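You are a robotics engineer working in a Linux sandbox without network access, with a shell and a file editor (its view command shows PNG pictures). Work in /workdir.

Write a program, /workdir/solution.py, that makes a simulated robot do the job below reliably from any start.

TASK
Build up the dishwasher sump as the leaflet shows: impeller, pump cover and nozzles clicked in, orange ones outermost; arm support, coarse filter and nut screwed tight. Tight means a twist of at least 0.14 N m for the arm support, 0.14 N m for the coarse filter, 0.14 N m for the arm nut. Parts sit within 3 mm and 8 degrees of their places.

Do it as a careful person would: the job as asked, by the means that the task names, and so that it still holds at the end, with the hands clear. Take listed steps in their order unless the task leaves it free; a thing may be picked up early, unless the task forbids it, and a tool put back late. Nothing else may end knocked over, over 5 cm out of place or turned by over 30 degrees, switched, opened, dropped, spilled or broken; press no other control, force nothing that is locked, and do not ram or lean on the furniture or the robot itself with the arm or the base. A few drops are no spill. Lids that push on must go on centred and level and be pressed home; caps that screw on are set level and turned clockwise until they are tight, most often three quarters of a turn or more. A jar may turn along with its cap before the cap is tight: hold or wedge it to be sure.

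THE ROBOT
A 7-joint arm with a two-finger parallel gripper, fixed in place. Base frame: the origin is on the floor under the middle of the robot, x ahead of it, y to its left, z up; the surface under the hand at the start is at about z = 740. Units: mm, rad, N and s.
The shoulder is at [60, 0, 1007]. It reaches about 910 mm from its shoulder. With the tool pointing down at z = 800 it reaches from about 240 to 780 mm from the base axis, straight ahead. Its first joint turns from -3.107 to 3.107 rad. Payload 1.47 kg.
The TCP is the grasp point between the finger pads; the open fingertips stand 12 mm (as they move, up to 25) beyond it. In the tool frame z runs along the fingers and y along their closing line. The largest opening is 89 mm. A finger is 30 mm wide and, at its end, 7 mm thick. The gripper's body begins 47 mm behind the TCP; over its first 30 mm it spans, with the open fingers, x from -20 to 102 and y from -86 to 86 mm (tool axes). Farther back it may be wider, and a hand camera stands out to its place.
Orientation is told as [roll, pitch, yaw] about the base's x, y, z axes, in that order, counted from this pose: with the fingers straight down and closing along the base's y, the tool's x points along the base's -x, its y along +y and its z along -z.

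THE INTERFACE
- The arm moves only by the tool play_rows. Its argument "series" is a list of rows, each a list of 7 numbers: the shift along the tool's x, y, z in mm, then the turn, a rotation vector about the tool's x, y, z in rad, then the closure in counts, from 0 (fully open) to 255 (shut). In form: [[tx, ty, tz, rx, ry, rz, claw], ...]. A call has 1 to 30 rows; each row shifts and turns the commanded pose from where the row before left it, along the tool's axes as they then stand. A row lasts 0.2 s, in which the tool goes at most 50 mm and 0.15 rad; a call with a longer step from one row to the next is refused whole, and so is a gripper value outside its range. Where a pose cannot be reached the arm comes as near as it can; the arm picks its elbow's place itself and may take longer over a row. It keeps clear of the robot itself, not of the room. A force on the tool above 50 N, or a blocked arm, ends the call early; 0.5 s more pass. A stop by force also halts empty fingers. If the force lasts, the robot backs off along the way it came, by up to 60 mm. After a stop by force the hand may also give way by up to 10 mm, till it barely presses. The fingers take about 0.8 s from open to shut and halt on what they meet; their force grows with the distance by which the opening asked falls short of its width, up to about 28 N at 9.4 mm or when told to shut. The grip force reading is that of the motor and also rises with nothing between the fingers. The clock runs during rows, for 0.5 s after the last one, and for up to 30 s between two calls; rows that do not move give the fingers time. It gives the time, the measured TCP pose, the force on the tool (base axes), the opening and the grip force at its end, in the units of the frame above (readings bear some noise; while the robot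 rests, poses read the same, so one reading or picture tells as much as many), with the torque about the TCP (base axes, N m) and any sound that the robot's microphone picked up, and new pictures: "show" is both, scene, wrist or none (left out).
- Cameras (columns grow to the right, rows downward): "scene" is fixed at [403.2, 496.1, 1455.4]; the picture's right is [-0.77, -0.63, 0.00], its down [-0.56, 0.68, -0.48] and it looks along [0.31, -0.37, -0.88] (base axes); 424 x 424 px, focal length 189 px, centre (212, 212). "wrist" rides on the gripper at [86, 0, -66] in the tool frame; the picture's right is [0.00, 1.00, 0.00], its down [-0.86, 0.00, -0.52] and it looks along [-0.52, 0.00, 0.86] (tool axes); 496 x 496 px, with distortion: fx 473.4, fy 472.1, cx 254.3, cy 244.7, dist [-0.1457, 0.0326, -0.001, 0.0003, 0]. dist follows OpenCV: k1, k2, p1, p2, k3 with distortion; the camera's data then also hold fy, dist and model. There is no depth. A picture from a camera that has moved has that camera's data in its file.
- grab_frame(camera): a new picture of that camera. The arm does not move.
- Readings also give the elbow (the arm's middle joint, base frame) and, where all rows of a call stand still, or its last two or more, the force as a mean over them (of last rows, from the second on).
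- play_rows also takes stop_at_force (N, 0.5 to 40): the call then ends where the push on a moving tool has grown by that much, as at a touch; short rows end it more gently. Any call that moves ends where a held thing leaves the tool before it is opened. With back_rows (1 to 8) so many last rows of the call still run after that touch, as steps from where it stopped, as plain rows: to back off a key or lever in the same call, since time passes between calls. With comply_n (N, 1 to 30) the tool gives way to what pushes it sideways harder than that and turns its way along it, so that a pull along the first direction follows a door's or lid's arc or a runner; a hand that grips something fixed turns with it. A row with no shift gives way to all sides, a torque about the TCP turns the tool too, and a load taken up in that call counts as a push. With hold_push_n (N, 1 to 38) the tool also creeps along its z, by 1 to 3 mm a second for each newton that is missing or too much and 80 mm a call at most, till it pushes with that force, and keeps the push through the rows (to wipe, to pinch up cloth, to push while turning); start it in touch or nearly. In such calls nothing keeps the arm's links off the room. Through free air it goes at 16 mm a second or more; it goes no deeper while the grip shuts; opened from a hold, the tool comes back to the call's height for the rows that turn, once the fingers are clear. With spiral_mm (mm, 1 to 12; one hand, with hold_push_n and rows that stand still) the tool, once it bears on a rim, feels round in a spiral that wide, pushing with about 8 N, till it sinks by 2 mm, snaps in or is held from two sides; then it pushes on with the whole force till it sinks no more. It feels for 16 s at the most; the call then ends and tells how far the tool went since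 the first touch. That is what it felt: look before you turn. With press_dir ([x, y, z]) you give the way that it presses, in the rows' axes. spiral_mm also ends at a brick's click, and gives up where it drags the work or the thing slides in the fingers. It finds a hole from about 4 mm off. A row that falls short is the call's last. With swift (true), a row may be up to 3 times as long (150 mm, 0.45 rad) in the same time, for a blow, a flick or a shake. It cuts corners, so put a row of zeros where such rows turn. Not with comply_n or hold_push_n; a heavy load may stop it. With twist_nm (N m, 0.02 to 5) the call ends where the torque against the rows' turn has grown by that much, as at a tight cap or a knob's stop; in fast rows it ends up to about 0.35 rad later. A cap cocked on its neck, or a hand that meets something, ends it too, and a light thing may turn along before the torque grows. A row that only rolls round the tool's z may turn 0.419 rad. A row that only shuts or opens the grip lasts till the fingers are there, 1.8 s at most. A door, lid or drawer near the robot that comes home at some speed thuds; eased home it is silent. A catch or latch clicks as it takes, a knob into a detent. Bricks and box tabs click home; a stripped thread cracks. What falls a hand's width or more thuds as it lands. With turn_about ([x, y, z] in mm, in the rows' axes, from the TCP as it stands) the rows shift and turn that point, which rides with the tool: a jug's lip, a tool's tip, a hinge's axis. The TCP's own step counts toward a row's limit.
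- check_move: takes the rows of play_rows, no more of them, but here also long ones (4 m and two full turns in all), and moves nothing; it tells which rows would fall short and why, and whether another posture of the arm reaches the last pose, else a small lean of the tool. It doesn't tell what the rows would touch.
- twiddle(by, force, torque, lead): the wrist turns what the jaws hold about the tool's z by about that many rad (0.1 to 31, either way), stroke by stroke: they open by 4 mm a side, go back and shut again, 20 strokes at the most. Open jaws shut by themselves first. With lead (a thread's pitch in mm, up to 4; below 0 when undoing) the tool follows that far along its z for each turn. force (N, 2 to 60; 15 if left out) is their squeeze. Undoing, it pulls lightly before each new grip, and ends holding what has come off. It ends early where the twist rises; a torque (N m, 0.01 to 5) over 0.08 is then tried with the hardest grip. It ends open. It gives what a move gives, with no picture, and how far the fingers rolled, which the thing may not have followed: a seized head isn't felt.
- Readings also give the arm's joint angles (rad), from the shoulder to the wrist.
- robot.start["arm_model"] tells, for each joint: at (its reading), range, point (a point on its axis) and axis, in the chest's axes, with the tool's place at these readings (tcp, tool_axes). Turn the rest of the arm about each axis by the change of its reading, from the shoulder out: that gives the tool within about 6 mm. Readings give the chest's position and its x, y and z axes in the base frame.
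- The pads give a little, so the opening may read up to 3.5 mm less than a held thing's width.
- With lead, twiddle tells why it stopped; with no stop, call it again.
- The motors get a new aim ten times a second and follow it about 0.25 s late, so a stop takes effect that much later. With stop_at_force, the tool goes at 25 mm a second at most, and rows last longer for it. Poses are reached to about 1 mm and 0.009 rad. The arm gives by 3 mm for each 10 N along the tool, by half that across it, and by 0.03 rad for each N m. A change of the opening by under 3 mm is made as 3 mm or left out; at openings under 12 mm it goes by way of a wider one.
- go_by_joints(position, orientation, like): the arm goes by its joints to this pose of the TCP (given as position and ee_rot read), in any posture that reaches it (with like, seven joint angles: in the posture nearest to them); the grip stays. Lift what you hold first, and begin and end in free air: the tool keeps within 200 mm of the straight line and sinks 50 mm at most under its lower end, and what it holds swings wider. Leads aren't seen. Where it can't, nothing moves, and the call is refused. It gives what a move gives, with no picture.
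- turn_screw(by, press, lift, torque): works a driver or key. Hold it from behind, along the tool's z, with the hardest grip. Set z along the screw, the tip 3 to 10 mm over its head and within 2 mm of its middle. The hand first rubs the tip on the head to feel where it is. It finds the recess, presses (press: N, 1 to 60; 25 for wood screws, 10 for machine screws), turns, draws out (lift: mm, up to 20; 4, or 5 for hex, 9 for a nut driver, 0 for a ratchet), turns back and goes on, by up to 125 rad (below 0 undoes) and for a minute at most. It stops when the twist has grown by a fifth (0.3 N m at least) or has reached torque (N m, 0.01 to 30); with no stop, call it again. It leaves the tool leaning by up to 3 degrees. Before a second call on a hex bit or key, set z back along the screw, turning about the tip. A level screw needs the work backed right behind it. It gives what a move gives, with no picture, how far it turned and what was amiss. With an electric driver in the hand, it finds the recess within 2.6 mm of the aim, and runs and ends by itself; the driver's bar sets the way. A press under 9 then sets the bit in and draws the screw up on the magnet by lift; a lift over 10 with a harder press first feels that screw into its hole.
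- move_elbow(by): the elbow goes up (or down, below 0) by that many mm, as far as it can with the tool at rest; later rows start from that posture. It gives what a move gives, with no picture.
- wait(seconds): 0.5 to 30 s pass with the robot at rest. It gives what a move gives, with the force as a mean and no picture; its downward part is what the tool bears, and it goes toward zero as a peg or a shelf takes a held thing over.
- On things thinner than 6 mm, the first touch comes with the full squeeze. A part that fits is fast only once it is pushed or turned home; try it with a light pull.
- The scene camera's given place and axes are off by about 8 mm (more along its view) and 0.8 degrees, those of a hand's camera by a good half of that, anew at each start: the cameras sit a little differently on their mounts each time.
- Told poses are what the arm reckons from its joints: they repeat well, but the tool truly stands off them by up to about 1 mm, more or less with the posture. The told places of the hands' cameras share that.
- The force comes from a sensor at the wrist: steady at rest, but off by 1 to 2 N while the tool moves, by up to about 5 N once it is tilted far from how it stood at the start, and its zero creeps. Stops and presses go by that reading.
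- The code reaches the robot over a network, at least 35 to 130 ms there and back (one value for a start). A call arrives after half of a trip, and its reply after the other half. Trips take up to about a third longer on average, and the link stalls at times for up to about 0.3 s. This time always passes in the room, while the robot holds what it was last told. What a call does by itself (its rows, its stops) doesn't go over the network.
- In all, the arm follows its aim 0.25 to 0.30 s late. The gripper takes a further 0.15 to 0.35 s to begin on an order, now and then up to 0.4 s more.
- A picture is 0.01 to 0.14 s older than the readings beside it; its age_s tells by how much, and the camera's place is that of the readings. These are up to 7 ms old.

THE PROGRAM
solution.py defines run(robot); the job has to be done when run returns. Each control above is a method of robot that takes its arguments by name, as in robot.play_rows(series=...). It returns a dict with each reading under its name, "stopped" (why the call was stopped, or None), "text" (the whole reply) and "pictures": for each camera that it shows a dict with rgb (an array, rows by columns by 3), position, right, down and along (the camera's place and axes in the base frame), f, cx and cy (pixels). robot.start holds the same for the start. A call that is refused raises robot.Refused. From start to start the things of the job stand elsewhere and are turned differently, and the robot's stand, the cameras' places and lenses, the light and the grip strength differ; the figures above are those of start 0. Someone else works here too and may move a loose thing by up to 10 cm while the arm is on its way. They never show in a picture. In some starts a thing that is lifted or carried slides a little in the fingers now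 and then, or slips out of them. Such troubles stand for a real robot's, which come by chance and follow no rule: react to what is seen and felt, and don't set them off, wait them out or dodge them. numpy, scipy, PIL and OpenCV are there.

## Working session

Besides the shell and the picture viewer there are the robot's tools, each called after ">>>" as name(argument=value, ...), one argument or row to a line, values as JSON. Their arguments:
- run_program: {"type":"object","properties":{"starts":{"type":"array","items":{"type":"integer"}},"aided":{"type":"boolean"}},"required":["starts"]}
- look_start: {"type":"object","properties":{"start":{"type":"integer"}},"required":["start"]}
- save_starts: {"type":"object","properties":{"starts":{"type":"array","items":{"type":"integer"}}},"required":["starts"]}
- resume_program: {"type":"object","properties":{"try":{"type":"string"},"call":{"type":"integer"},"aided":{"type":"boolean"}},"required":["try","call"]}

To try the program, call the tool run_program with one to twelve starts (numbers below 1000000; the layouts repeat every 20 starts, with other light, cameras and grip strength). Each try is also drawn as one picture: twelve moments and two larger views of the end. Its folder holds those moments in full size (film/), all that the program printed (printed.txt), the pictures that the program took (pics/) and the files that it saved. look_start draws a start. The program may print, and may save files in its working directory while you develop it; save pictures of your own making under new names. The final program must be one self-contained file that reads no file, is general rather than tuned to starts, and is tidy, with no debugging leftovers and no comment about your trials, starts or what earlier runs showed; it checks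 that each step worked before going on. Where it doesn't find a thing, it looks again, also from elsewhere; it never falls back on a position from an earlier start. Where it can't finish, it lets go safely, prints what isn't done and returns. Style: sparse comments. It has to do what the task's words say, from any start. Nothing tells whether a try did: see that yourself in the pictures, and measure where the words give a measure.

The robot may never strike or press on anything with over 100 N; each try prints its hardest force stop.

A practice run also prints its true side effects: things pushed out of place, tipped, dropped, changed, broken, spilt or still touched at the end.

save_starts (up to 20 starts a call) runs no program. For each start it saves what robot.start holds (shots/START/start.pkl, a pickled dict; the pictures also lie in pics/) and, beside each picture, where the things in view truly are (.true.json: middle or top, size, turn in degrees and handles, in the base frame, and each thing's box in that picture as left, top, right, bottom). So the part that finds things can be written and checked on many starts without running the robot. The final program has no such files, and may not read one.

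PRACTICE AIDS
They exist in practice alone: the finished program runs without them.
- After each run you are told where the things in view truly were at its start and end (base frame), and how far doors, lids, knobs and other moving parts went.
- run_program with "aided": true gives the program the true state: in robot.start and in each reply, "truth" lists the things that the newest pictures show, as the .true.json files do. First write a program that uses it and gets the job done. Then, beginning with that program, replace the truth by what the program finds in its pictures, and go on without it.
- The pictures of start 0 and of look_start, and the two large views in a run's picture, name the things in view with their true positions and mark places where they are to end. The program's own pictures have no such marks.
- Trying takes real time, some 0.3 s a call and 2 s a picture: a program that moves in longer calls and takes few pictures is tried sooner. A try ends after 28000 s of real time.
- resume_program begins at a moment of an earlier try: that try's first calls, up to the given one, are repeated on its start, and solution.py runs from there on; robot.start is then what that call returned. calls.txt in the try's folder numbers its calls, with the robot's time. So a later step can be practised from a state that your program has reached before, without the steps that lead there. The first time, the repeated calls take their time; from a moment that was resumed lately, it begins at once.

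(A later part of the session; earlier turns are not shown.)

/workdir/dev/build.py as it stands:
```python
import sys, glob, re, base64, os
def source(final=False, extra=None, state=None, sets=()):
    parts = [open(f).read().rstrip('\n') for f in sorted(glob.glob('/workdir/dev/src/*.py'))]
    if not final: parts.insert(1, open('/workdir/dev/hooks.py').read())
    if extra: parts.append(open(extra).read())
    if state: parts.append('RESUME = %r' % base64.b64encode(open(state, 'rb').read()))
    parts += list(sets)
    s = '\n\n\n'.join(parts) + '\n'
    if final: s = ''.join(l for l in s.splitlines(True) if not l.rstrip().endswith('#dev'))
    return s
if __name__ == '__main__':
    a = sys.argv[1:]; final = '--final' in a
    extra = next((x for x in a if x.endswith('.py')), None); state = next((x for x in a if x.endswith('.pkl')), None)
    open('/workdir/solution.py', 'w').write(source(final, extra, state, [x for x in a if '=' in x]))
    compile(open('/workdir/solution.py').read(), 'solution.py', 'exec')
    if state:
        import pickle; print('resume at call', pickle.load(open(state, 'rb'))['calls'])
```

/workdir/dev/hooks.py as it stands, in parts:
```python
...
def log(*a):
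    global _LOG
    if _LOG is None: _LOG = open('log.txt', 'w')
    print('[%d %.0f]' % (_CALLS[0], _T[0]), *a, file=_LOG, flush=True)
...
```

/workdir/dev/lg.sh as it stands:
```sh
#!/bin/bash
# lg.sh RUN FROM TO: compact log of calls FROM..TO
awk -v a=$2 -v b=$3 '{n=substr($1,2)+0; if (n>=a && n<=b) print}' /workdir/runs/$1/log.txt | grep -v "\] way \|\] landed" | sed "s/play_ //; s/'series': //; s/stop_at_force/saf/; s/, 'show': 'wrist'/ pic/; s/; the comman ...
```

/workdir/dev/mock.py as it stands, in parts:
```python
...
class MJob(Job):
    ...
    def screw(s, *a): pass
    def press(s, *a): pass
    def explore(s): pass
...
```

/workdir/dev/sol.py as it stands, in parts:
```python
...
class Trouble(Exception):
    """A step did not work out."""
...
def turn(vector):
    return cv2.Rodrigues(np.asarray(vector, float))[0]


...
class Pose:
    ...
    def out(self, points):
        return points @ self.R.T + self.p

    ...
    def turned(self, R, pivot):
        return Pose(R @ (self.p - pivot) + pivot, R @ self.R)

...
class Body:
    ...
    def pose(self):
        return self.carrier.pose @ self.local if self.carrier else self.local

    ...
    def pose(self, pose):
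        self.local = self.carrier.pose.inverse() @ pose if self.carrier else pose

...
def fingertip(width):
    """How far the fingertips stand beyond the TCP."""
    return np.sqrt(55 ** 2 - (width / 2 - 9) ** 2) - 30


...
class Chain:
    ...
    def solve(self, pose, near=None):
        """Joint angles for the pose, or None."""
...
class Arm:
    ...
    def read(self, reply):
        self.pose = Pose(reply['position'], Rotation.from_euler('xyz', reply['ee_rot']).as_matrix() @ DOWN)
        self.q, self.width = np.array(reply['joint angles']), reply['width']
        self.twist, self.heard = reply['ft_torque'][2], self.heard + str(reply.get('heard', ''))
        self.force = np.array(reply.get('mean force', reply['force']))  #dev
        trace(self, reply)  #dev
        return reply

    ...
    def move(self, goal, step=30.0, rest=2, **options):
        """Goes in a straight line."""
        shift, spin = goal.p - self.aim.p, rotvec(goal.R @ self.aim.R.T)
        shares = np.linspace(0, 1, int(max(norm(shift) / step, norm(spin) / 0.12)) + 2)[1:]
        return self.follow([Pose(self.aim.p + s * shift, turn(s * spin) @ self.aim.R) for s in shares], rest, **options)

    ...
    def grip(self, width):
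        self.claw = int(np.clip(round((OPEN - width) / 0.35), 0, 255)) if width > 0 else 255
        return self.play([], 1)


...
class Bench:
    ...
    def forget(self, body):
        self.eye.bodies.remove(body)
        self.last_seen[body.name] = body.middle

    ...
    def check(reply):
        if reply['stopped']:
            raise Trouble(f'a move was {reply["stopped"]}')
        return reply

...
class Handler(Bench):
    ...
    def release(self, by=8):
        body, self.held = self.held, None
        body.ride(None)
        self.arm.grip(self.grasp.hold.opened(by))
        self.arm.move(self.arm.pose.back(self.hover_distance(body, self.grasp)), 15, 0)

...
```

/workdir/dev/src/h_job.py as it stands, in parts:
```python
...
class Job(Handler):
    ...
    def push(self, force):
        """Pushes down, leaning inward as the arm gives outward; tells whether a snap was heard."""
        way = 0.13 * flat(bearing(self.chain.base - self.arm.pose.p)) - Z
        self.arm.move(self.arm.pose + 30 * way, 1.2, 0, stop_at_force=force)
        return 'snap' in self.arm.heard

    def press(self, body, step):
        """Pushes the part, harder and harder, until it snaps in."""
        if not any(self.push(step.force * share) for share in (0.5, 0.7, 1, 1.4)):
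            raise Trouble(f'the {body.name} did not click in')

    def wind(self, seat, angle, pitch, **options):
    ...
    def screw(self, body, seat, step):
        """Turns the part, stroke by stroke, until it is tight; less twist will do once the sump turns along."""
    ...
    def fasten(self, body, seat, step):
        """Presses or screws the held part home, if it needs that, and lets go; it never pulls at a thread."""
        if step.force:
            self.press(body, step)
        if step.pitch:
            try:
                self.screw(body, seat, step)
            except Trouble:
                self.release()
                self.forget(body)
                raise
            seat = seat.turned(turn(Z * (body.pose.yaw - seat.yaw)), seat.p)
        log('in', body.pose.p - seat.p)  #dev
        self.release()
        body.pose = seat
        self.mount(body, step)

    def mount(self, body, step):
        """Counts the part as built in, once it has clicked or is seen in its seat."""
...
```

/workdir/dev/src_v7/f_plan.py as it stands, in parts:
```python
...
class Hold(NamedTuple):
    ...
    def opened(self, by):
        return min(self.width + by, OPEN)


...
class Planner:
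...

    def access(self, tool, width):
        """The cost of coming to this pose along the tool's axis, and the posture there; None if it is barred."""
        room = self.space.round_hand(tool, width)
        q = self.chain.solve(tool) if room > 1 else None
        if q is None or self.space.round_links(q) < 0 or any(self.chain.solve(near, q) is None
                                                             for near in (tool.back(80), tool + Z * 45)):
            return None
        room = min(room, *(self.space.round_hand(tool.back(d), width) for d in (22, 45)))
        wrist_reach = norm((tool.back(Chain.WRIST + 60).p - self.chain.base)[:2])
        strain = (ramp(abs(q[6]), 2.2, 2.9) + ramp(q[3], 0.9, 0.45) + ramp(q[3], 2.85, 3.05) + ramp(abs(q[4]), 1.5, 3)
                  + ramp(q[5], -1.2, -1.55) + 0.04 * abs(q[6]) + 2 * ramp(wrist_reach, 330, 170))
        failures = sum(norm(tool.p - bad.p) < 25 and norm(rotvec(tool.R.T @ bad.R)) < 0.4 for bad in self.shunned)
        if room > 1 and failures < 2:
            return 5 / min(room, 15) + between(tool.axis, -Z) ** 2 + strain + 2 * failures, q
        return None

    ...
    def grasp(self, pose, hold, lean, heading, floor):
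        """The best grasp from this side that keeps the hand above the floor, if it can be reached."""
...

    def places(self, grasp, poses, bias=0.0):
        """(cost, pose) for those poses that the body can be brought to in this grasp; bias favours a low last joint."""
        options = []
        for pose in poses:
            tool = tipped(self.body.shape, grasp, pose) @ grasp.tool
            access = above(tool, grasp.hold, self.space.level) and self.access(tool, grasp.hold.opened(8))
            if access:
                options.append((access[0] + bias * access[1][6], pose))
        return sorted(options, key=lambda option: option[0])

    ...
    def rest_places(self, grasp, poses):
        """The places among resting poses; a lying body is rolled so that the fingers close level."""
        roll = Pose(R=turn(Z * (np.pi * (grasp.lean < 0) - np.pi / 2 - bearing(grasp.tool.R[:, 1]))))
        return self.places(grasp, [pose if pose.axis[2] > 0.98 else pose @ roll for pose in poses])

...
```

View /workdir/tmp/a.png

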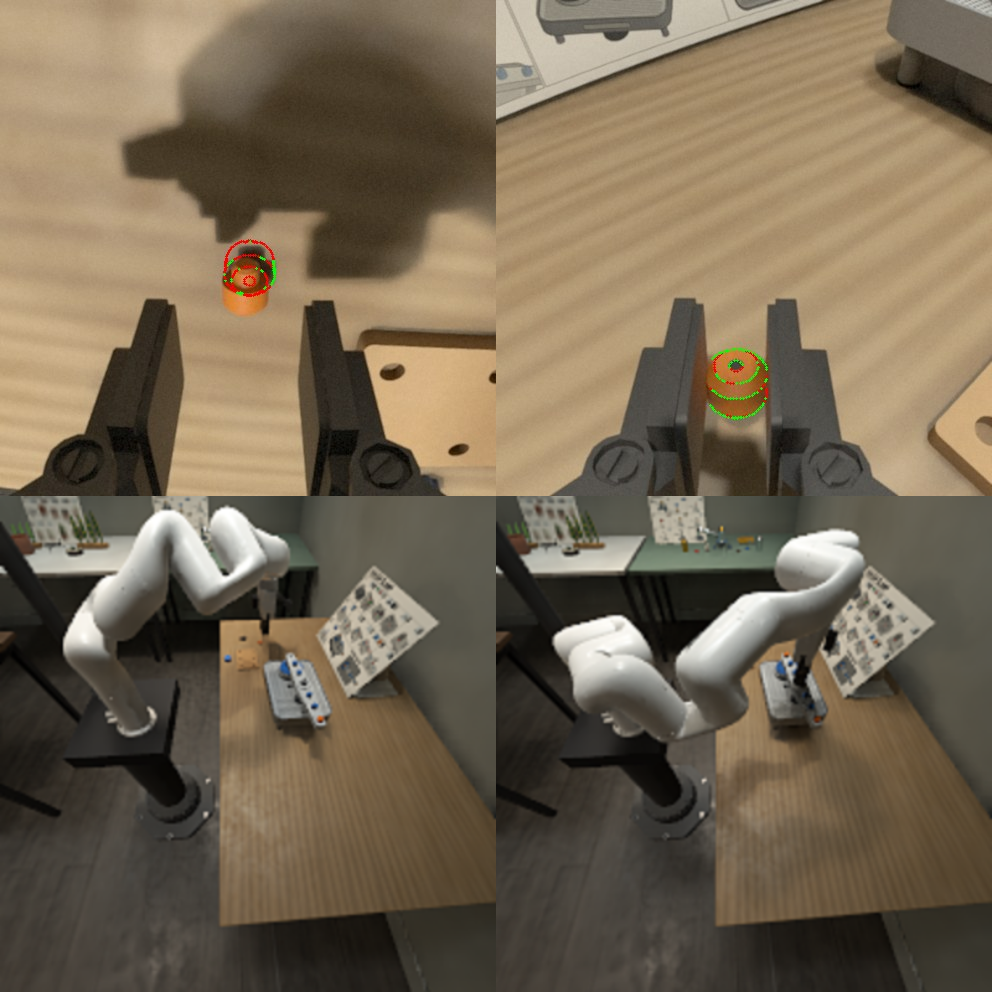

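```bash
cd /workdir/dev; python3 - <<'E'
def sub(f, old, new):
    p='/workdir/dev/src/'+f; s=open(p).read(); assert s.count(old)==1, (f, old, s.count(old)); open(p,'w').write(s.replace(old,new))
f='f_plan.py'
sub(f,"def access(self, tool, width):","def access(self, tool, width, least=1):")
sub(f,"q = self.chain.solve(tool) if room > 1 else None","q = self.chain.solve(tool) if room > least else None")
sub(f,"def places(self, grasp, poses, bias=0.0):","def places(self, grasp, poses, bias=0.0, least=1):")
sub(f,"self.access(tool, grasp.hold.opened(8))","self.access(tool, grasp.hold.opened(8), least)")
sub(f,"pose @ roll for pose in poses])","pose @ roll for pose in poses], least=10)")
h='h_job.py'
sub(h,'''    def press(self, body, step):
        """Pushes the part, harder and harder, until it snaps in."""
        if not any(self.push(step.force * share) for share in (0.5, 0.7, 1, 1.4)):
            raise Trouble(f'the {body.name} did not click in')
''','''    def push_on_top(self, body, seat):
        """Lets go and pushes with the shut fingers, which bear more than the grip; tells whether a snap was heard."""
        self.release()
        body.pose = seat
        self.arm.grip(0)
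        self.check(self.arm.move(Pose(seat.out(Z * (body.shape.height + fingertip(0) + 6)), self.arm.pose.R), 10, 1))
        snapped = self.push(28) or self.push(38)
        self.arm.move(self.arm.pose + Z * 40)
        return snapped

    def press(self, body, seat, step):
        """Pushes the part, harder and harder, until it snaps in, and lets go."""
        if TIP_TEST and step.base == 'sump': self.push(10); return log('TIP', self.push_on_top(body, seat))  #dev
        if any(self.push(step.force * share) for share in (0.5, 0.7, 1, 1.4)):
            log('in', body.pose.p - seat.p)  #dev
            self.release()
        elif step.base != 'sump' or not self.push_on_top(body, seat):
            raise Trouble(f'the {body.name} did not click in')
''')
sub(h,'''        if step.force:
            self.press(body, step)
        if step.pitch:
            try:
                self.screw(body, seat, step)
            except Trouble:
                self.release()
                self.forget(body)
                raise
            seat = seat.turned(turn(Z * (body.pose.yaw - seat.yaw)), seat.p)
        log('in', body.pose.p - seat.p)  #dev
        self.release()
        body.pose = seat
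''','''        if step.force:
            self.press(body, seat, step)
        elif step.pitch:
            try:
                self.screw(body, seat, step)
            except Trouble:
                self.forget(body)
                raise
            finally:
                self.release()
            seat = seat.turned(turn(Z * (body.pose.yaw - seat.yaw)), seat.p)
        else:
            log('in', body.pose.p - seat.p)  #dev
            self.release()
        body.pose = seat
''')
E
echo "TIP_TEST = False" >> hooks.py; sed -i 's/def press(s, \*a): pass/def press(s, *a): s.release()/' mock.py
(timeout 500 python3 mock.py 0 2 4 6 8 10 12 14 16 18 > /tmp/m1.txt 2>&1 &); timeout 500 python3 mock.py 1 3 5 7 9 11 13 15 17 19 > /tmp/m2.txt 2>&1; sleep 15; cut -c1-220 /tmp/m1.txt /tmp/m2.txt; python3 build.py /workdir/runs/037_start250/state02.pkl PROBE=False TIP_TEST=True STOP_AT=4
```

```text
0 ok views 12 picks 24 calls 260 sim 459 cpu 38 [] [] [('arm supp', 77), ('coarse f', 60), ('orange n', 10)]
2 ok views 12 picks 22 calls 240 sim 435 cpu 20 [] [] [('arm supp', 77), ('coarse f', 60)]
4 ok views 12 picks 23 calls 249 sim 424 cpu 23 ['noik@arm nut'] [] [('arm supp', 77)]
6 ok views 12 picks 22 calls 242 sim 437 cpu 21 [] [] [('arm supp', 85)]
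8 ok views 12 picks 26 calls 285 sim 496 cpu 37 [] [] [('arm supp', -97), ('arm supp', 77), ('filter s', 40), ('coarse f', -40), ('blue noz', 10), ('blue noz', 20)]
10 ok views 12 picks 25 calls 270 sim 475 cpu 28 [] [] [('arm supp', 110), ('arm supp', 77), ('coarse f', -40), ('orange n', 20)]
12 ok views 12 picks 23 calls 251 sim 450 cpu 23 [] [] [('arm supp', 85), ('coarse f', 70), ('spray ar', 60)]
14 ok views 12 picks 24 calls 263 sim 448 cpu 32 ['jump@diverter disc', 'noik@diverter disc'] [] [('arm supp', 130), ('arm supp', 77), ('coarse f', -60)]
16 ok views 12 picks 26 calls 283 sim 480 cpu 33 [] [] [('arm supp', 85), ('coarse f', 70), ('blue noz', 10), ('blue noz', 30), ('orange n', 20)]
18 ok views 12 picks 24 calls 263 sim 485 cpu 30 [] [] [('arm supp', 85), ('coarse f', 70), ('spray ar', 0), ('blue noz', -30), ('blue noz', 10)]
1 ok views 12 picks 22 calls 239 sim 441 cpu 31 [] [] [('arm supp', -110), ('arm supp', 77), ('coarse f', 70)]
3 ok views 12 picks 23 calls 249 sim 437 cpu 26 [] [] [('arm supp', 85), ('coarse f', 70), ('blue noz', 20)]
5 ok views 12 picks 24 calls 258 sim 459 cpu 29 [] [] [('arm supp', 77), ('coarse f', 70), ('orange n', -30)]
7 ok views 12 picks 26 calls 286 sim 507 cpu 33 [] [] [('arm supp', 130), ('arm supp', 77), ('coarse f', 70), ('blue noz', 85)]
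9 ok views 12 picks 23 calls 251 sim 444 cpu 21 ['jump@arm support'] [] [('arm supp', 77), ('coarse f', 60), ('blue noz', 70), ('blue noz', 85)]
11 ok views 12 picks 24 calls 261 sim 458 cpu 28 [] [] [('arm supp', 110), ('arm supp', 77), ('coarse f', -60), ('blue noz', -30), ('blue noz', -30)]
13 ok views 12 picks 24 calls 263 sim 460 cpu 27 [] [] [('arm supp', 85), ('coarse f', 60), ('bearing ', 40), ('orange n', 20)]
15 ok views 12 picks 25 calls 274 sim 473 cpu 36 [] [] [('arm supp', 110), ('arm supp', 77), ('coarse f', 70), ('blue noz', 20)]
17 ok views 12 picks 25 calls 274 sim 467 cpu 33 [] [] [('arm supp', -110), ('arm supp', 77), ('blue noz', -20), ('orange n', -20)]
19 ok views 12 picks 24 calls 263 sim 466 cpu 30 ['jump@diverter disc', 'noik@diverter disc'] [] [('arm supp', 77), ('coarse f', 60), ('blue noz', -20)]
resume at call 58
```

>>> resume_program(
  try="037_start250",
  call=58,
  aided=true,
)

```text
start 250: the program crashed; ended at 245 s after 38 calls; force stops 0; side effects: none; picture: runs/038_start250/film.png
truly, at the start (base frame, mm): dishwasher sump middle [592.0, 61.0, 776.0], turned -88.0 degrees; check valve middle [685.0, -418.0, 752.0], turned -42.0 degrees; diverter disc middle [443.0, -296.0, 748.0], turned -77.0 degrees; filter screen middle [620.0, 360.0, 748.0], turned -90.0 degrees; fine filter middle [574.0, -385.0, 783.0], turned 24.0 degrees; spray arm middle [446.0, 35.0, 750.0], turned -87.0 degrees; pump impeller middle [508.0, -170.0, 749.0], turned -90.0 degrees; pump cover middle [428.0, -418.0, 752.0], turned -79.0 degrees; arm support middle [776.0, -192.0, 765.0], turned -63.0 degrees; coarse filter middle [637.0, -250.0, 774.0], turned -24.0 degrees; arm nut middle [367.0, 321.0, 748.0],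 turned 124.0 degrees
truly, at the end (base frame, mm): dishwasher sump middle [591.0, 61.0, 776.0], turned -88.0 degrees; diverter disc middle [594.0, -4.0, 784.0], turned -88.0 degrees; filter screen middle [620.0, 360.0, 748.0], turned -90.0 degrees; fine filter middle [574.0, -385.0, 783.0], turned 24.0 degrees; spray arm middle [446.0, 35.0, 750.0], turned -87.0 degrees; pump cover middle [541.0, 59.0, 789.0], turned -31.0 degrees; arm support middle [776.0, -192.0, 765.0], turned -63.0 degrees; coarse filter middle [637.0, -250.0, 774.0], turned -24.0 degrees; blue nozzle middle [377.0, 100.0, 749.0], turned 156.0 degrees; blue nozzle middle [393.0, 218.0, 749.0], turned -100.0 degrees; arm nut middle [367.0, 321.0, 748.0], turned 124.0 degrees; nozzle holder middle [448.0, 315.0, 745.0], turned -90.0 degrees; sump leaflet middle [889.0, 273.0, 873.0], turned -88.0 degrees
Traceback (most recent call last):
  File "solution.py", line 2138, in run
    job.work()
    ~~~~~~~~^^
  File "solution.py", line 2114, in work
    checkpoint(self)  #dev
    ~~~~~~~~~~^^^^^^
  File "solution.py", line 170, in checkpoint
    if job.done >= STOP_AT: raise KeyError('stop')
                            ^^^^^^^^^^^^^^^^^^^^^^
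KeyError: 'stop'
```

```bash
cd /workdir/dev; bash lg.sh 038_start250 66 100 200 | grep -v "still\|sunk\|slid #\|load\|base #"
(LIE=1 timeout 550 python3 mock.py 0 2 4 6 8 10 12 14 16 18 > /tmp/m1.txt 2>&1 &); ODD=1 timeout 550 python3 mock.py 1 3 5 7 9 11 13 15 17 19 > /tmp/m2.txt 2>&1; sleep 5; cut -c1-120 /tmp/m1.txt /tmp/m2.txt
```

```text
[66 172] . {2} p [540.5, 59.4, 827.1] F [-0.2 0. 0. ] T [0.01, -0.02, 0.0] w 13.6 
[67 174] . {8, 'saf': 4} p [541.0, 59.4, 811.4] F [-0.1 -0.1 0.9] T [0.0, 0.01, 0.01] w 13.3 STOP in row 7: 
[67 174] contact [0.37 0.12 0.1 ]
[68 175] . {3} p [541.0, 59.4, 811.4] F [-0. -0.1 0.6] T [0.02, -0.01, 0.0] w 13.3 
[69 177] . {26, 'saf': 10} p [541.1, 59.3, 811.4] F [-0.3 0.1 0.8] T [-0.01, 0.02, 0.0] w 13.3 STOP in row 6: 
[70 179] . {1} p [541.1, 59.3, 811.3] F [-0. -0. 0.2] T [0.03, 0.0, 0.0] w 22.4 
[71 180] . {3} p [541.3, 59.0, 856.1] F [0.2 0. 0. ] T [-0.01, 0.03, -0.01] w 22.4 
[72 181] . {1} p [541.2, 59.0, 855.8] F [-0. -0.1 -0.1] T [0.0, 0.0, 0.0] w 0.0 
[73 183] . {5} p [541.1, 60.3, 823.7] F [ 0. -0.1 -0.2] T [0.01, 0.0, 0.0] w 0.0 
[74 187] . {26, 'saf': 28} p [539.9, 59.8, 818.5] F [-1. 0. 1.5] T [-0.04, 0.05, 0.0] w 0.0 STOP in row 18: the force on the tool chan {'heard': 'snap'} 
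[75 188] . {4} p [539.8, 59.8, 858.2] F [-0.1 -0.1 0.2] T [-0.02, 0.04, 0.0] w 0.0 
[75 188] TIP True
[75 188] === STEP 3 pump cover after call 75 cpu 2
[75 188] route pump cover [ 427.48 -416.99 751.96] Hold(width=46.8, low=8.5, high=23, across=None, along=0.0) 0.0 0.9065935679401524 None False
[76 190] . {1} p [539.8, 59.7, 858.1] F [ 0. -0.1 0. ] T [-0.01, 0.01, 0.0] w 61.2 
[77 194] . {16 pic} p [426.6, -417.0, 816.3] F [ 0.3 -0.3 -0.5] T [0.03, 0.02, 0.0] w 61.2 
[77 194] measure #22 pump cover share 0.75 tool [ 0.35 -0.17 -0. ] rot [0. 0. 0.] ERR [-0.15 0.88 -0.04] tilt 0.0/0.0 yaw 0.0/-79.0
[78 195] . {1} p [427.5, -416.9, 802.2] F [0. 0. 0.1] T [0.0, 0.0, 0.0] w 61.2 
[79 197] . {6, 'saf': 9} p [426.9, -416.8, 771.0] F [-0.1 -0.2 0. ] T [0.01, -0.01, 0.0] w 61.2 
[80 199] . {1} p [426.9, -416.8, 771.1] F [-0.1 -0. 0.1] T [-0.02, 0.0, 0.01] w 46.8 
[81 200] . {3} p [426.7, -416.3, 811.3] F [ 0.2 -0.2 0. ] T [0.02, 0.02, 0.0] w 46.8 
[82 205] . {19 pic} p [540.1, 59.6, 849.5] F [ 0.2 0. -0.6] T [-0.04, 0.0, 0.01] w 46.8 
[83 207] . {2} p [540.5, 58.5, 830.6] F [-0.1 0. -0.4] T [0.0, -0.01, 0.01] w 46.8 
[84 208] . {9, 'saf': 4} p [540.8, 59.3, 811.6] F [ 0.1 -0.1 -0.4] T [0.01, 0.02, 0.0] w 46.8 STOP in row 7: 
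[84 208] contact [-0. -0.3 3.26]
[85 210] . {3} p [540.9, 59.3, 812.0] F [ 0. -0.1 -0.2] T [0.0, -0.01, 0.0] w 46.8 
[86 211] . {1 pic} p [540.9, 59.3, 811.9] F [ 0.1 -0.1 -0.2] T [0.02, 0.04, 0.01] w 46.8 
[86 211] here #27 pump cover share 0.38 tool [-0. -0.15 -0. ] rot [0. 0. 0.] ERR [-0.43 0.01 -0.18] tilt 0.4/2.0 yaw 46.7/-32.0
[86 211] there #28 pump cover share 0.15 tool [ 0.49 -0.14 3.55] rot [ 0.17 0.31 -0.13] ERR [ 0.05 0. -3.74] tilt 0.0/2.0 yaw 46.8/-32.0
[87 228] . {5, 'hold_push_n': 9, 'spiral_mm': 4} p [540.0, 59.3, 807.8] F [ 0.9 -0.4 7.6] T [-0.02, 0.11, 0.0] w 46.4 {'the tool went since the first touch': [-0.9, -0.2, -3.6]} 
[88 229] . {4, 'saf': 4} p [539.9, 59.2, 807.9] F [ 0.8 -0.4 0.6] T [0.01, 0.0, 0.0] w 46.4 STOP in row 2: 
[88 229] contact [-1.4 -0.29 -0.45]
[89 230] . {3} p [539.7, 58.9, 808.2] F [ 2.2 0.6 -0.2] T [0.01, -0.11, 0.0] w 46.4 
[90 232] . {25, 'saf': 10} p [539.9, 59.0, 807.9] F [0.6 0.2 1. ] T [0.02, -0.04, 0.0] w 46.4 STOP in row 6: 
[91 234] . {1} p [538.6, 59.0, 808.0] F [0.6 0. 0. ] T [0.05, -0.01, 0.01] w 55.6 
[92 235] . {4} p [538.6, 58.2, 853.7] F [ 0. 0. -0.2] T [-0.01, 0.0, 0.0] w 55.6 
[93 237] . {1} p [538.8, 58.1, 853.5] F [ 0. -0.1 -0.2] T [0.0, 0.02, 0.0] w 0.0 
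[94 238] . {4} p [540.5, 59.1, 831.0] F [-0.1 -0.2 -0.3] T [0.02, -0.01, 0.0] w 0.0 
[95 243] . {26, 'saf': 28} p [539.7, 59.6, 825.7] F [-1.7 -0.3 2.6] T [0.01, -0.01, 0.0] w 0.0 STOP in row 22: the force on the tool chan {'heard': 'snap'} 
[96 244] . {4} p [539.5, 59.4, 864.6] F [-0.1 -0.1 0.1] T [0.0, 0.01, 0.0] w 0.0 
[96 244] TIP True
[96 244] === STEP 4 arm support after call 96 cpu 3
0 ok views 12 picks 27 calls 293 sim 511 cpu 41 ['noik@check valve'] [] [('check va', 110), ('check va', 97), ('arm supp
Trying again, as there is no way to take the check valve.
Trying again, as there is no way to take the check valve.
Trying again, as there is no way to take the check valve.
2 FAIL check valve: there is no way to take the check valve ['persist', 'carry_out', 'choose'] views 12 picks 1 calls 24
4 ok views 12 picks 25 calls 273 sim 475 cpu 25 ['jump@check valve', 'noik@check valve'] [] [('check va', -97), ('check 
Trying again, as the way is barred.
6 ok views 12 picks 25 calls 278 sim 498 cpu 30 ['jump@orange nozzle'] ['the way is barred'] [('check va', 97), ('arm su
8 ok views 12 picks 30 calls 331 sim 581 cpu 45 [] [] [('check va', -110), ('check va', 97), ('arm supp', -97), ('arm su
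Trying again, as there is no way to take the check valve.
Trying again, as there is no way to take the check valve.
Trying again, as there is no way to take the check valve.
10 FAIL check valve: there is no way to take the check valve ['persist', 'carry_out', 'choose'] views 12 picks 1 calls 2
12 ok views 12 picks 25 calls 275 sim 506 cpu 24 [] [] [('check va', -40), ('check va', 97), ('arm supp', 85), ('coarse 
14 ok views 12 picks 26 calls 285 sim 491 cpu 34 ['jump@diverter disc', 'noik@diverter disc'] [] [('check va', 97), ('ar
16 ok views 12 picks 29 calls 317 sim 536 cpu 34 ['noik@check valve'] [] [('check va', 110), ('check va', 97), ('arm sup
18 ok views 12 picks 27 calls 295 sim 537 cpu 31 [] [] [('check va', 97), ('arm supp', 85), ('coarse f', 70), ('spray ar
1 ok views 12 picks 29 calls 317 sim 566 cpu 44 [] [] [('arm supp', -110), ('arm supp', 77), ('coarse f', 70), ('blue no
3 ok views 12 picks 30 calls 327 sim 569 cpu 37 [] [] [('arm supp', 85), ('coarse f', 70), ('blue noz', 130), ('blue noz
5 ok views 12 picks 31 calls 337 sim 603 cpu 42 ['noik@blue nozzle'] [] [('arm supp', 77), ('coarse f', 70), ('blue noz'
7 ok views 12 picks 32 calls 355 sim 623 cpu 41 [] [] [('arm supp', 130), ('arm supp', 77), ('coarse f', 70), ('blue noz
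9 ok views 12 picks 30 calls 328 sim 566 cpu 33 ['jump@arm support'] [] [('arm supp', 77), ('coarse f', 60), ('blue noz'
11 ok views 12 picks 29 calls 316 sim 552 cpu 34 [] [] [('arm supp', 110), ('arm supp', 77), ('coarse f', -60), ('blue n
13 ok views 12 picks 30 calls 335 sim 600 cpu 34 [] [] [('arm supp', 85), ('coarse f', 60), ('bearing ', 40), ('blue noz
15 ok views 12 picks 30 calls 331 sim 578 cpu 37 [] [] [('arm supp', 110), ('arm supp', 77), ('coarse f', 70), ('blue no
17 ok views 12 picks 31 calls 341 sim 585 cpu 38 [] [] [('arm supp', -110), ('arm supp', 77), ('blue noz', 110), ('blue 
19 ok views 12 picks 30 calls 331 sim 581 cpu 36 ['jump@blue nozzle', 'jump@diverter disc', 'noik@diverter disc'] [] [('
```

```bash
cd /workdir/dev; sed -i 's/least=10)/least=1.0)/' src/f_plan.py; LIE=1 timeout 550 python3 mock.py 2 10 2>&1 | cut -c1-250; sed -i 's/least=1.0)/least=10)/' src/f_plan.py; grep -n "least=10" src/f_plan.py
```

```text
Trying again, as there is no way to take the check valve.
Trying again, as there is no way to take the check valve.
Trying again, as there is no way to take the check valve.
2 FAIL check valve: there is no way to take the check valve ['persist', 'carry_out', 'choose'] views 12 picks 1 calls 24 sim 51 cpu 3 [] ['there is no way to take the check valve', 'there is no way to take the check valve', 'there is no way to take t
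Trying again, as there is no way to take the check valve.
Trying again, as there is no way to take the check valve.
Trying again, as there is no way to take the check valve.
10 FAIL check valve: there is no way to take the check valve ['persist', 'carry_out', 'choose'] views 12 picks 1 calls 25 sim 57 cpu 2 [] ['there is no way to take the check valve', 'there is no way to take the check valve', 'there is no way to take 
261:        return self.places(grasp, [pose if pose.axis[2] > 0.98 else pose @ roll for pose in poses], least=10)
```

```bash
cd /workdir/dev; cp -r src src_v8; python3 build.py PROBE=False
```

```text
(no output)
```

>>> run_program(
  starts=[301,322,347,368,389,410,432,454,475,499],
  aided=true,
)

```text
start 301: the program ran to its end; ended at 1092 s after 465 calls; force stops 0; side effects: none; picture: runs/039_start301/film.png
truly, at the start (base frame, mm): dishwasher sump middle [517.0, 29.0, 776.0], turned -93.0 degrees; check valve middle [368.0, -286.0, 752.0], turned -66.0 degrees; diverter disc middle [379.0, -210.0, 748.0], turned 97.0 degrees; filter screen middle [522.0, 352.0, 748.0], turned -98.0 degrees; fine filter middle [648.0, -330.0, 783.0], turned -164.0 degrees; bearing ring middle [365.0, 439.0, 745.0], turned -88.0 degrees; spray arm middle [295.0, -2.0, 750.0], turned -90.0 degrees; thrust washer middle [293.0, 442.0, 744.0], turned -19.0 degrees; pump impeller middle [424.0, -302.0, 749.0], turned 1.0 degrees; pump cover middle [273.0, -213.0, 752.0], turned -23.0 degrees; arm support middle [520.0, -229.0, 765.0], turned 73.0 degrees; coarse filter middle [429.0, -405.0, 774.0], turned -130.0 degrees; orange nozzle middle [287.0, 585.0, 749.0], turned -73.0 degrees; blue nozzle middle [295.0, 508.0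, 749.0], turned -60.0 degrees; blue nozzle middle [361.0, 180.0, 749.0], turned 179.0 degrees; blue nozzle middle [401.0, 533.0, 749.0], turned -76.0 degrees
truly, at the end (base frame, mm): dishwasher sump middle [515.0, 28.0, 776.0], turned -94.0 degrees; filter screen middle [516.0, 28.0, 814.0], turned -94.0 degrees; fine filter middle [520.0, 98.0, 787.0], turned -122.0 degrees; spray arm middle [511.0, -37.0, 866.0], turned 88.0 degrees; thrust washer middle [511.0, -38.0, 880.0], turned -110.0 degrees; arm support middle [511.0, -37.0, 839.0], turned -17.0 degrees; coarse filter middle [520.0, 97.0, 799.0], turned 137.0 degrees; orange nozzle middle [517.0, 103.0, 875.0], turned 162.0 degrees; blue nozzle middle [515.0, 58.0, 875.0], turned 176.0 degrees; blue nozzle middle [507.0, -132.0, 875.0], turned -156.0 degrees; blue nozzle middle [509.0, -87.0, 875.0], turned -58.0 degrees; blue nozzle middle [513.0, 13.0, 875.0], turned -154.0 degrees; arm nut middle [511.0, -37.0, 893.0], turned -132.0 degrees
Trying again, as the thrust washer did not go in.

start 322: the program ran to its end; ended at 1022 s after 439 calls; force stops 0; side effects: none; picture: runs/039_start322/film.png
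truly, at the start (base frame, mm): dishwasher sump middle [428.0, 386.0, 776.0], turned -51.0 degrees; check valve middle [766.0, 177.0, 752.0], turned 6.0 degrees; diverter disc middle [502.0, 184.0, 748.0], turned -45.0 degrees; filter screen middle [92.0, 711.0, 748.0], turned 136.0 degrees; fine filter middle [668.0, 211.0, 783.0], turned -101.0 degrees; bearing ring middle [-6.0, 450.0, 745.0], turned -113.0 degrees; spray arm middle [272.0, 259.0, 750.0], turned 120.0 degrees; thrust washer middle [78.0, 365.0, 744.0], turned -42.0 degrees; pump impeller middle [418.0, 60.0, 749.0], turned 145.0 degrees; pump cover middle [503.0, -1.0, 752.0], turned -150.0 degrees; arm support middle [662.0, -39.0, 765.0], turned -16.0 degrees; coarse filter middle [594.0, 107.0, 774.0], turned 14.0 degrees; arm nut middle [-38.0, 618.0, 748.0], turned 98.0 degrees
truly, at the end (base frame, mm): dishwasher sump middle [428.0, 385.0, 776.0], turned -51.0 degrees; filter screen middle [428.0, 386.0, 814.0], turned -51.0 degrees; fine filter middle [383.0, 440.0, 787.0], turned -62.0 degrees; spray arm middle [469.0, 335.0, 866.0], turned 131.0 degrees; thrust washer middle [469.0, 336.0, 880.0], turned -137.0 degrees; coarse filter middle [383.0, 440.0, 799.0], turned -176.0 degrees; orange nozzle middle [378.0, 441.0, 875.0], turned -149.0 degrees; blue nozzle middle [408.0, 407.0, 875.0], turned -41.0 degrees; blue nozzle middle [437.0, 373.0, 875.0], turned 120.0 degrees; blue nozzle middle [502.0, 297.0, 875.0], turned -55.0 degrees; arm nut middle [469.0, 335.0, 893.0], turned 159.0 degrees

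start 347: the program ran to its end; ended at 1214 s after 530 calls; force stops 0; side effects: none; picture: runs/039_start347/film.png
truly, at the start (base frame, mm): dishwasher sump middle [650.0, 100.0, 776.0], turned -90.0 degrees; diverter disc middle [704.0, -125.0, 748.0], turned 75.0 degrees; filter screen middle [674.0, 391.0, 748.0], turned -91.0 degrees; fine filter middle [481.0, -202.0, 783.0], turned 143.0 degrees; spray arm middle [485.0, 100.0, 750.0], turned -90.0 degrees; pump impeller middle [697.0, -269.0, 749.0], turned -115.0 degrees; pump cover middle [423.0, -56.0, 752.0], turned -176.0 degrees; arm support middle [893.0, 39.0, 765.0], turned 39.0 degrees; coarse filter middle [548.0, -414.0, 774.0], turned -110.0 degrees; orange nozzle middle [536.0, 203.0, 749.0], turned 56.0 degrees
truly, at the end (base frame, mm): dishwasher sump middle [650.0, 100.0, 776.0], turned -90.0 degrees; filter screen middle [651.0, 100.0, 814.0], turned -90.0 degrees; fine filter middle [651.0, 170.0, 787.0], turned -172.0 degrees; spray arm middle [650.0, 34.0, 866.0], turned 93.0 degrees; thrust washer middle [650.0, 35.0, 880.0], turned 6.0 degrees; coarse filter middle [650.0, 170.0, 799.0], turned -36.0 degrees; orange nozzle middle [644.0, 174.0, 875.0], turned 0.0 degrees; blue nozzle middle [648.0, 84.0, 875.0], turned -80.0 degrees; blue nozzle middle [653.0, -16.0, 875.0], turned -117.0 degrees; blue nozzle middle [655.0, -60.0, 875.0], turned 122.0 degrees; blue nozzle middle [646.0, 129.0, 875.0], turned 38.0 degrees; arm nut middle [650.0, 35.0, 893.0], turned 151.0 degrees
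Trying again, as the bearing ring did not go in.

start 368: the program ran to its end; ended at 1149 s after 482 calls; force stops 0; side effects: none; picture: runs/039_start368/film.png
truly, at the start (base frame, mm): dishwasher sump middle [643.0, 223.0, 776.0], turned -102.0 degrees; check valve middle [403.0, -108.0, 752.0], turned -4.0 degrees; diverter disc middle [635.0, 3.0, 748.0], turned -176.0 degrees; filter screen middle [654.0, 561.0, 748.0], turned -84.0 degrees; fine filter middle [497.0, -3.0, 783.0], turned -25.0 degrees; spray arm middle [387.0, 182.0, 750.0], turned -86.0 degrees; pump impeller middle [399.0, -229.0, 749.0], turned -106.0 degrees; pump cover middle [464.0, -159.0, 752.0], turned 85.0 degrees; arm support middle [767.0, -15.0, 765.0], turned 50.0 degrees; coarse filter middle [702.0, -197.0, 774.0], turned -84.0 degrees; orange nozzle middle [500.0, 155.0, 749.0], turned -107.0 degrees; arm nut middle [356.0, 434.0, 748.0], turned -130.0 degrees
truly, at the end (base frame, mm): dishwasher sump middle [643.0, 223.0, 776.0], turned -102.0 degrees; filter screen middle [643.0, 222.0, 814.0], turned -102.0 degrees; fine filter middle [657.0, 290.0, 787.0], turned 4.0 degrees; spray arm middle [629.0, 158.0, 866.0], turned 80.0 degrees; thrust washer middle [629.0, 159.0, 880.0], turned 53.0 degrees; coarse filter middle [657.0, 291.0, 799.0], turned 162.0 degrees; orange nozzle middle [605.0, 21.0, 875.0], turned -58.0 degrees; blue nozzle middle [638.0, 207.0, 875.0], turned 19.0 degrees; blue nozzle middle [613.0, 65.0, 875.0], turned -91.0 degrees; blue nozzle middle [646.0, 252.0, 875.0], turned 141.0 degrees; blue nozzle middle [621.0, 109.0, 875.0], turned 6.0 degrees; orange nozzle middle [653.0, 296.0, 875.0], turned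 162.0 degrees; arm nut middle [629.0, 159.0, 893.0], turned -48.0 degrees; sump leaflet middle [878.0, 400.0, 873.0], turned -90.0 degrees

start 389: the program ran to its end; ended at 1096 s after 467 calls; force stops 0; side effects: none; picture: runs/039_start389/film.png
truly, at the start (base frame, mm): dishwasher sump middle [443.0, 112.0, 776.0], turned -89.0 degrees; diverter disc middle [411.0, -104.0, 748.0], turned -103.0 degrees; filter screen middle [491.0, 414.0, 748.0], turned -96.0 degrees; fine filter middle [654.0, -299.0, 783.0], turned 121.0 degrees; bearing ring middle [251.0, 468.0, 745.0], turned 133.0 degrees; spray arm middle [279.0, 62.0, 750.0], turned 87.0 degrees; thrust washer middle [231.0, 589.0, 744.0], turned -160.0 degrees; pump impeller middle [286.0, -314.0, 749.0], turned -138.0 degrees; pump cover middle [520.0, -355.0, 752.0], turned 107.0 degrees; arm support middle [614.0, -121.0, 765.0], turned -133.0 degrees; coarse filter middle [397.0, -240.0, 774.0], turned -115.0 degrees; blue nozzle middle [604.0, 83.0, 749.0], turned 179.0 degrees; arm nut middle [320.0, 472.0, 748.0], turned 80.0 degrees; nozzle holder middle [298.0, 365.0, 745.0], turned -90.0 degrees
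truly, at the end (base frame, mm): dishwasher sump middle [443.0, 112.0, 776.0], turned -89.0 degrees; filter screen middle [443.0, 112.0, 814.0], turned -89.0 degrees; fine filter middle [443.0, 182.0, 787.0], turned -177.0 degrees; spray arm middle [444.0, 47.0, 866.0], turned 91.0 degrees; thrust washer middle [445.0, 48.0, 880.0], turned 111.0 degrees; coarse filter middle [442.0, 182.0, 799.0], turned 159.0 degrees; blue nozzle middle [444.0, 97.0, 875.0], turned 164.0 degrees; blue nozzle middle [446.0, -48.0, 875.0], turned 95.0 degrees; blue nozzle middle [443.0, 142.0, 875.0], turned 109.0 degrees; blue nozzle middle [445.0, -3.0, 875.0], turned 23.0 degrees; orange nozzle middle [442.0, 187.0, 875.0], turned -26.0 degrees; arm nut middle [444.0, 47.0, 893.0], turned 145.0 degrees
Trying again, as the fingers did not close on the spray arm.

start 410: the program ran to its end; ended at 1219 s after 499 calls; force stops 0; side effects: none; picture: runs/039_start410/film.png
truly, at the start (base frame, mm): dishwasher sump middle [592.0, 61.0, 776.0], turned -88.0 degrees; diverter disc middle [443.0, -296.0, 748.0], turned -77.0 degrees; filter screen middle [620.0, 360.0, 748.0], turned -90.0 degrees; fine filter middle [574.0, -385.0, 783.0], turned 24.0 degrees; bearing ring middle [404.0, 574.0, 745.0], turned -76.0 degrees; spray arm middle [446.0, 35.0, 750.0], turned -87.0 degrees; thrust washer middle [440.0, 474.0, 744.0], turned 90.0 degrees; pump impeller middle [508.0, -170.0, 749.0], turned -90.0 degrees; pump cover middle [428.0, -418.0, 752.0], turned -79.0 degrees; arm support middle [776.0, -192.0, 765.0], turned -63.0 degrees; coarse filter middle [637.0, -250.0, 774.0], turned -24.0 degrees; arm nut middle [367.0, 321.0, 748.0],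 turned 124.0 degrees
truly, at the end (base frame, mm): dishwasher sump middle [592.0, 61.0, 776.0], turned -88.0 degrees; filter screen middle [592.0, 61.0, 814.0], turned -88.0 degrees; fine filter middle [588.0, 131.0, 787.0], turned 73.0 degrees; spray arm middle [594.0, -4.0, 866.0], turned -89.0 degrees; thrust washer middle [594.0, -4.0, 880.0], turned 106.0 degrees; coarse filter middle [589.0, 131.0, 799.0], turned 146.0 degrees; blue nozzle middle [595.0, -54.0, 875.0], turned -85.0 degrees; blue nozzle middle [593.0, 46.0, 875.0], turned -164.0 degrees; blue nozzle middle [593.0, 91.0, 875.0], turned 56.0 degrees; blue nozzle middle [595.0, -99.0, 875.0], turned 53.0 degrees; orange nozzle middle [592.0, 136.0, 875.0], turned -50.0 degrees; arm nut middle [594.0, -4.0, 893.0], turned -128.0 degrees
Trying again, as the fine filter did not go in.

start 432: the program ran to its end; ended at 1181 s after 510 calls; force stops 0; side effects: none; picture: runs/039_start432/film.png
truly, at the start (base frame, mm): dishwasher sump middle [616.0, -4.0, 776.0], turned -90.0 degrees; check valve middle [790.0, -326.0, 752.0], turned -25.0 degrees; diverter disc middle [626.0, -409.0, 748.0], turned 61.0 degrees; filter screen middle [696.0, 297.0, 748.0], turned 87.0 degrees; fine filter middle [454.0, -507.0, 783.0], turned 171.0 degrees; bearing ring middle [447.0, 417.0, 745.0], turned 20.0 degrees; spray arm middle [485.0, 0.0, 750.0], turned -90.0 degrees; thrust washer middle [425.0, 54.0, 744.0], turned -16.0 degrees; pump impeller middle [633.0, -190.0, 749.0], turned -49.0 degrees; pump cover middle [467.0, -278.0, 752.0], turned -13.0 degrees; arm support middle [629.0, -289.0, 765.0], turned 12.0 degrees; coarse filter middle [807.0, -123.0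, 774.0], turned -166.0 degrees; nozzle holder middle [498.0, 265.0, 745.0], turned -90.0 degrees
truly, at the end (base frame, mm): dishwasher sump middle [615.0, -4.0, 776.0], turned -90.0 degrees; filter screen middle [615.0, -4.0, 814.0], turned -90.0 degrees; fine filter middle [615.0, 65.0, 787.0], turned -169.0 degrees; spray arm middle [615.0, -70.0, 866.0], turned -90.0 degrees; thrust washer middle [615.0, -70.0, 880.0], turned 177.0 degrees; arm support middle [615.0, -69.0, 839.0], turned 37.0 degrees; coarse filter middle [616.0, 66.0, 799.0], turned -36.0 degrees; blue nozzle middle [615.0, -20.0, 875.0], turned -34.0 degrees; blue nozzle middle [615.0, -120.0, 875.0], turned 96.0 degrees; blue nozzle middle [615.0, 25.0, 875.0], turned -127.0 degrees; blue nozzle middle [615.0, -165.0, 875.0], turned 115.0 degrees; orange nozzle middle [615.0, 70.0, 875.0], turned 123.0 degrees; arm nut middle [615.0, -69.0, 893.0], turned -49.0 degrees
Trying again, as a move was stopped in row 4: the held thing left the tool; the commanded pose is now the measured one.
The fine filter has slipped out of the fingers.
Trying again, as the fine filter did not go in.

start 454: the program ran to its end; ended at 1107 s after 490 calls; force stops 0; side effects: none; picture: runs/039_start454/film.png
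truly, at the start (base frame, mm): dishwasher sump middle [600.0, 100.0, 776.0], turned -90.0 degrees; diverter disc middle [465.0, -232.0, 748.0], turned -115.0 degrees; filter screen middle [601.0, 456.0, 748.0], turned -92.0 degrees; fine filter middle [747.0, -187.0, 783.0], turned 153.0 degrees; spray arm middle [435.0, 100.0, 750.0], turned -90.0 degrees; pump impeller middle [440.0, -116.0, 749.0], turned 73.0 degrees; pump cover middle [543.0, -138.0, 752.0], turned -11.0 degrees; arm support middle [848.0, 34.0, 765.0], turned 34.0 degrees; coarse filter middle [469.0, -383.0, 774.0], turned -110.0 degrees; orange nozzle middle [520.0, 276.0, 749.0], turned -139.0 degrees; blue nozzle middle [369.0, 192.0, 749.0], turned 39.0 degrees; blue nozzle middle [356.0, -49.0, 749.0], turned -165.0 degrees; blue nozzle middle [382.0, 240.0, 749.0], turned -169.0 degrees; nozzle holder middle [448.0, 365.0, 745.0], turned -90.0 degrees
truly, at the end (base frame, mm): dishwasher sump middle [600.0, 100.0, 776.0], turned -90.0 degrees; filter screen middle [599.0, 100.0, 814.0], turned -90.0 degrees; fine filter middle [599.0, 170.0, 787.0], turned -177.0 degrees; spray arm middle [600.0, 35.0, 866.0], turned 92.0 degrees; thrust washer middle [600.0, 35.0, 880.0], turned -133.0 degrees; coarse filter middle [600.0, 170.0, 799.0], turned 141.0 degrees; blue nozzle middle [596.0, 129.0, 875.0], turned -112.0 degrees; blue nozzle middle [603.0, -60.0, 875.0], turned -80.0 degrees; blue nozzle middle [602.0, -15.0, 876.0], turned 47.0 degrees; blue nozzle middle [598.0, 85.0, 875.0], turned 103.0 degrees; orange nozzle middle [595.0, 175.0, 875.0], turned 117.0 degrees; arm nut middle [600.0, 35.0, 893.0], turned 173.0 degrees
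Trying again, as the orange nozzle did not click in.

start 475: the program ran to its end; ended at 1005 s after 369 calls; force stops 0; side effects: none; picture: runs/039_start475/film.png
truly, at the start (base frame, mm): dishwasher sump middle [665.0, 144.0, 776.0], turned -104.0 degrees; diverter disc middle [637.0, -63.0, 748.0], turned -92.0 degrees; filter screen middle [689.0, 487.0, 748.0], turned -84.0 degrees; fine filter middle [711.0, -298.0, 783.0], turned 142.0 degrees; bearing ring middle [425.0, 524.0, 745.0], turned -99.0 degrees; spray arm middle [485.0, 150.0, 750.0], turned -90.0 degrees; thrust washer middle [449.0, 584.0, 744.0], turned -15.0 degrees; pump impeller middle [461.0, -183.0, 749.0], turned -54.0 degrees; pump cover middle [467.0, -88.0, 752.0], turned 175.0 degrees; arm support middle [790.0, -118.0, 765.0], turned -53.0 degrees; coarse filter middle [600.0, -176.0, 774.0], turned -17.0 degrees; orange nozzle middle [485.0, 529.0, 749.0], turned -55.0 degrees; blue nozzle middle [431.0, 237.0, 749.0], turned -17.0 degrees; blue nozzle middle [417.0, 156.0, 749.0], turned 134.0 degrees; blue nozzle middle [540.0, 334.0, 749.0], turned -91.0 degrees; orange nozzle middle [548.0, 523.0, 749.0], turned -60.0 degrees
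truly, at the end (base frame, mm): dishwasher sump middle [665.0, 144.0, 776.0], turned -104.0 degrees; filter screen middle [665.0, 144.0, 814.0], turned -104.0 degrees; spray arm middle [485.0, 150.0, 750.0], turned -90.0 degrees; arm support middle [649.0, 81.0, 839.0], turned 113.0 degrees; coarse filter middle [681.0, 212.0, 799.0], turned 144.0 degrees
Trying again, as a move was stopped in row 5: the held thing left the tool; the commanded pose is now the measured one.
The bearing ring has slipped out of the fingers.
Trying again, as the bearing ring was not found.
Trying again, as the bearing ring was not found.
Stopped, as the bearing ring was not found. Not done: bearing ring, spray arm, blue nozzle, blue nozzle, orange nozzle, blue nozzle, blue nozzle, orange nozzle, thrust washer, arm nut

start 499: the program ran to its end; ended at 1187 s after 501 calls; force stops 0; side effects: none; picture: runs/039_start499/film.png
truly, at the start (base frame, mm): dishwasher sump middle [554.0, 34.0, 776.0], turned -89.0 degrees; diverter disc middle [301.0, -218.0, 748.0], turned -167.0 degrees; filter screen middle [553.0, 385.0, 748.0], turned -96.0 degrees; fine filter middle [677.0, -379.0, 783.0], turned 106.0 degrees; spray arm middle [349.0, 48.0, 750.0], turned -95.0 degrees; pump impeller middle [350.0, -339.0, 749.0], turned -46.0 degrees; pump cover middle [250.0, -101.0, 752.0], turned -125.0 degrees; arm support middle [425.0, -196.0, 765.0], turned -151.0 degrees; coarse filter middle [335.0, -486.0, 774.0], turned -75.0 degrees
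truly, at the end (base frame, mm): dishwasher sump middle [554.0, 33.0, 776.0], turned -90.0 degrees; filter screen middle [554.0, 33.0, 814.0], turned -90.0 degrees; fine filter middle [554.0, 103.0, 787.0], turned 151.0 degrees; spray arm middle [553.0, -33.0, 866.0], turned -89.0 degrees; thrust washer middle [554.0, -32.0, 880.0], turned -68.0 degrees; coarse filter middle [554.0, 103.0, 799.0], turned -39.0 degrees; orange nozzle middle [551.0, 107.0, 875.0], turned -64.0 degrees; blue nozzle middle [555.0, -128.0, 875.0], turned 38.0 degrees; blue nozzle middle [551.0, 62.0, 875.0], turned 154.0 degrees; blue nozzle middle [554.0, -83.0, 875.0], turned 18.0 degrees; blue nozzle middle [552.0, 17.0, 875.0], turned -5.0 degrees; arm nut middle [554.0, -32.0, 893.0], turned 64.0 degrees; sump leaflet middle [790.0, 238.0, 873.0], turned -88.0 degrees
Trying again, as the diverter disc has turned in its seat.
```

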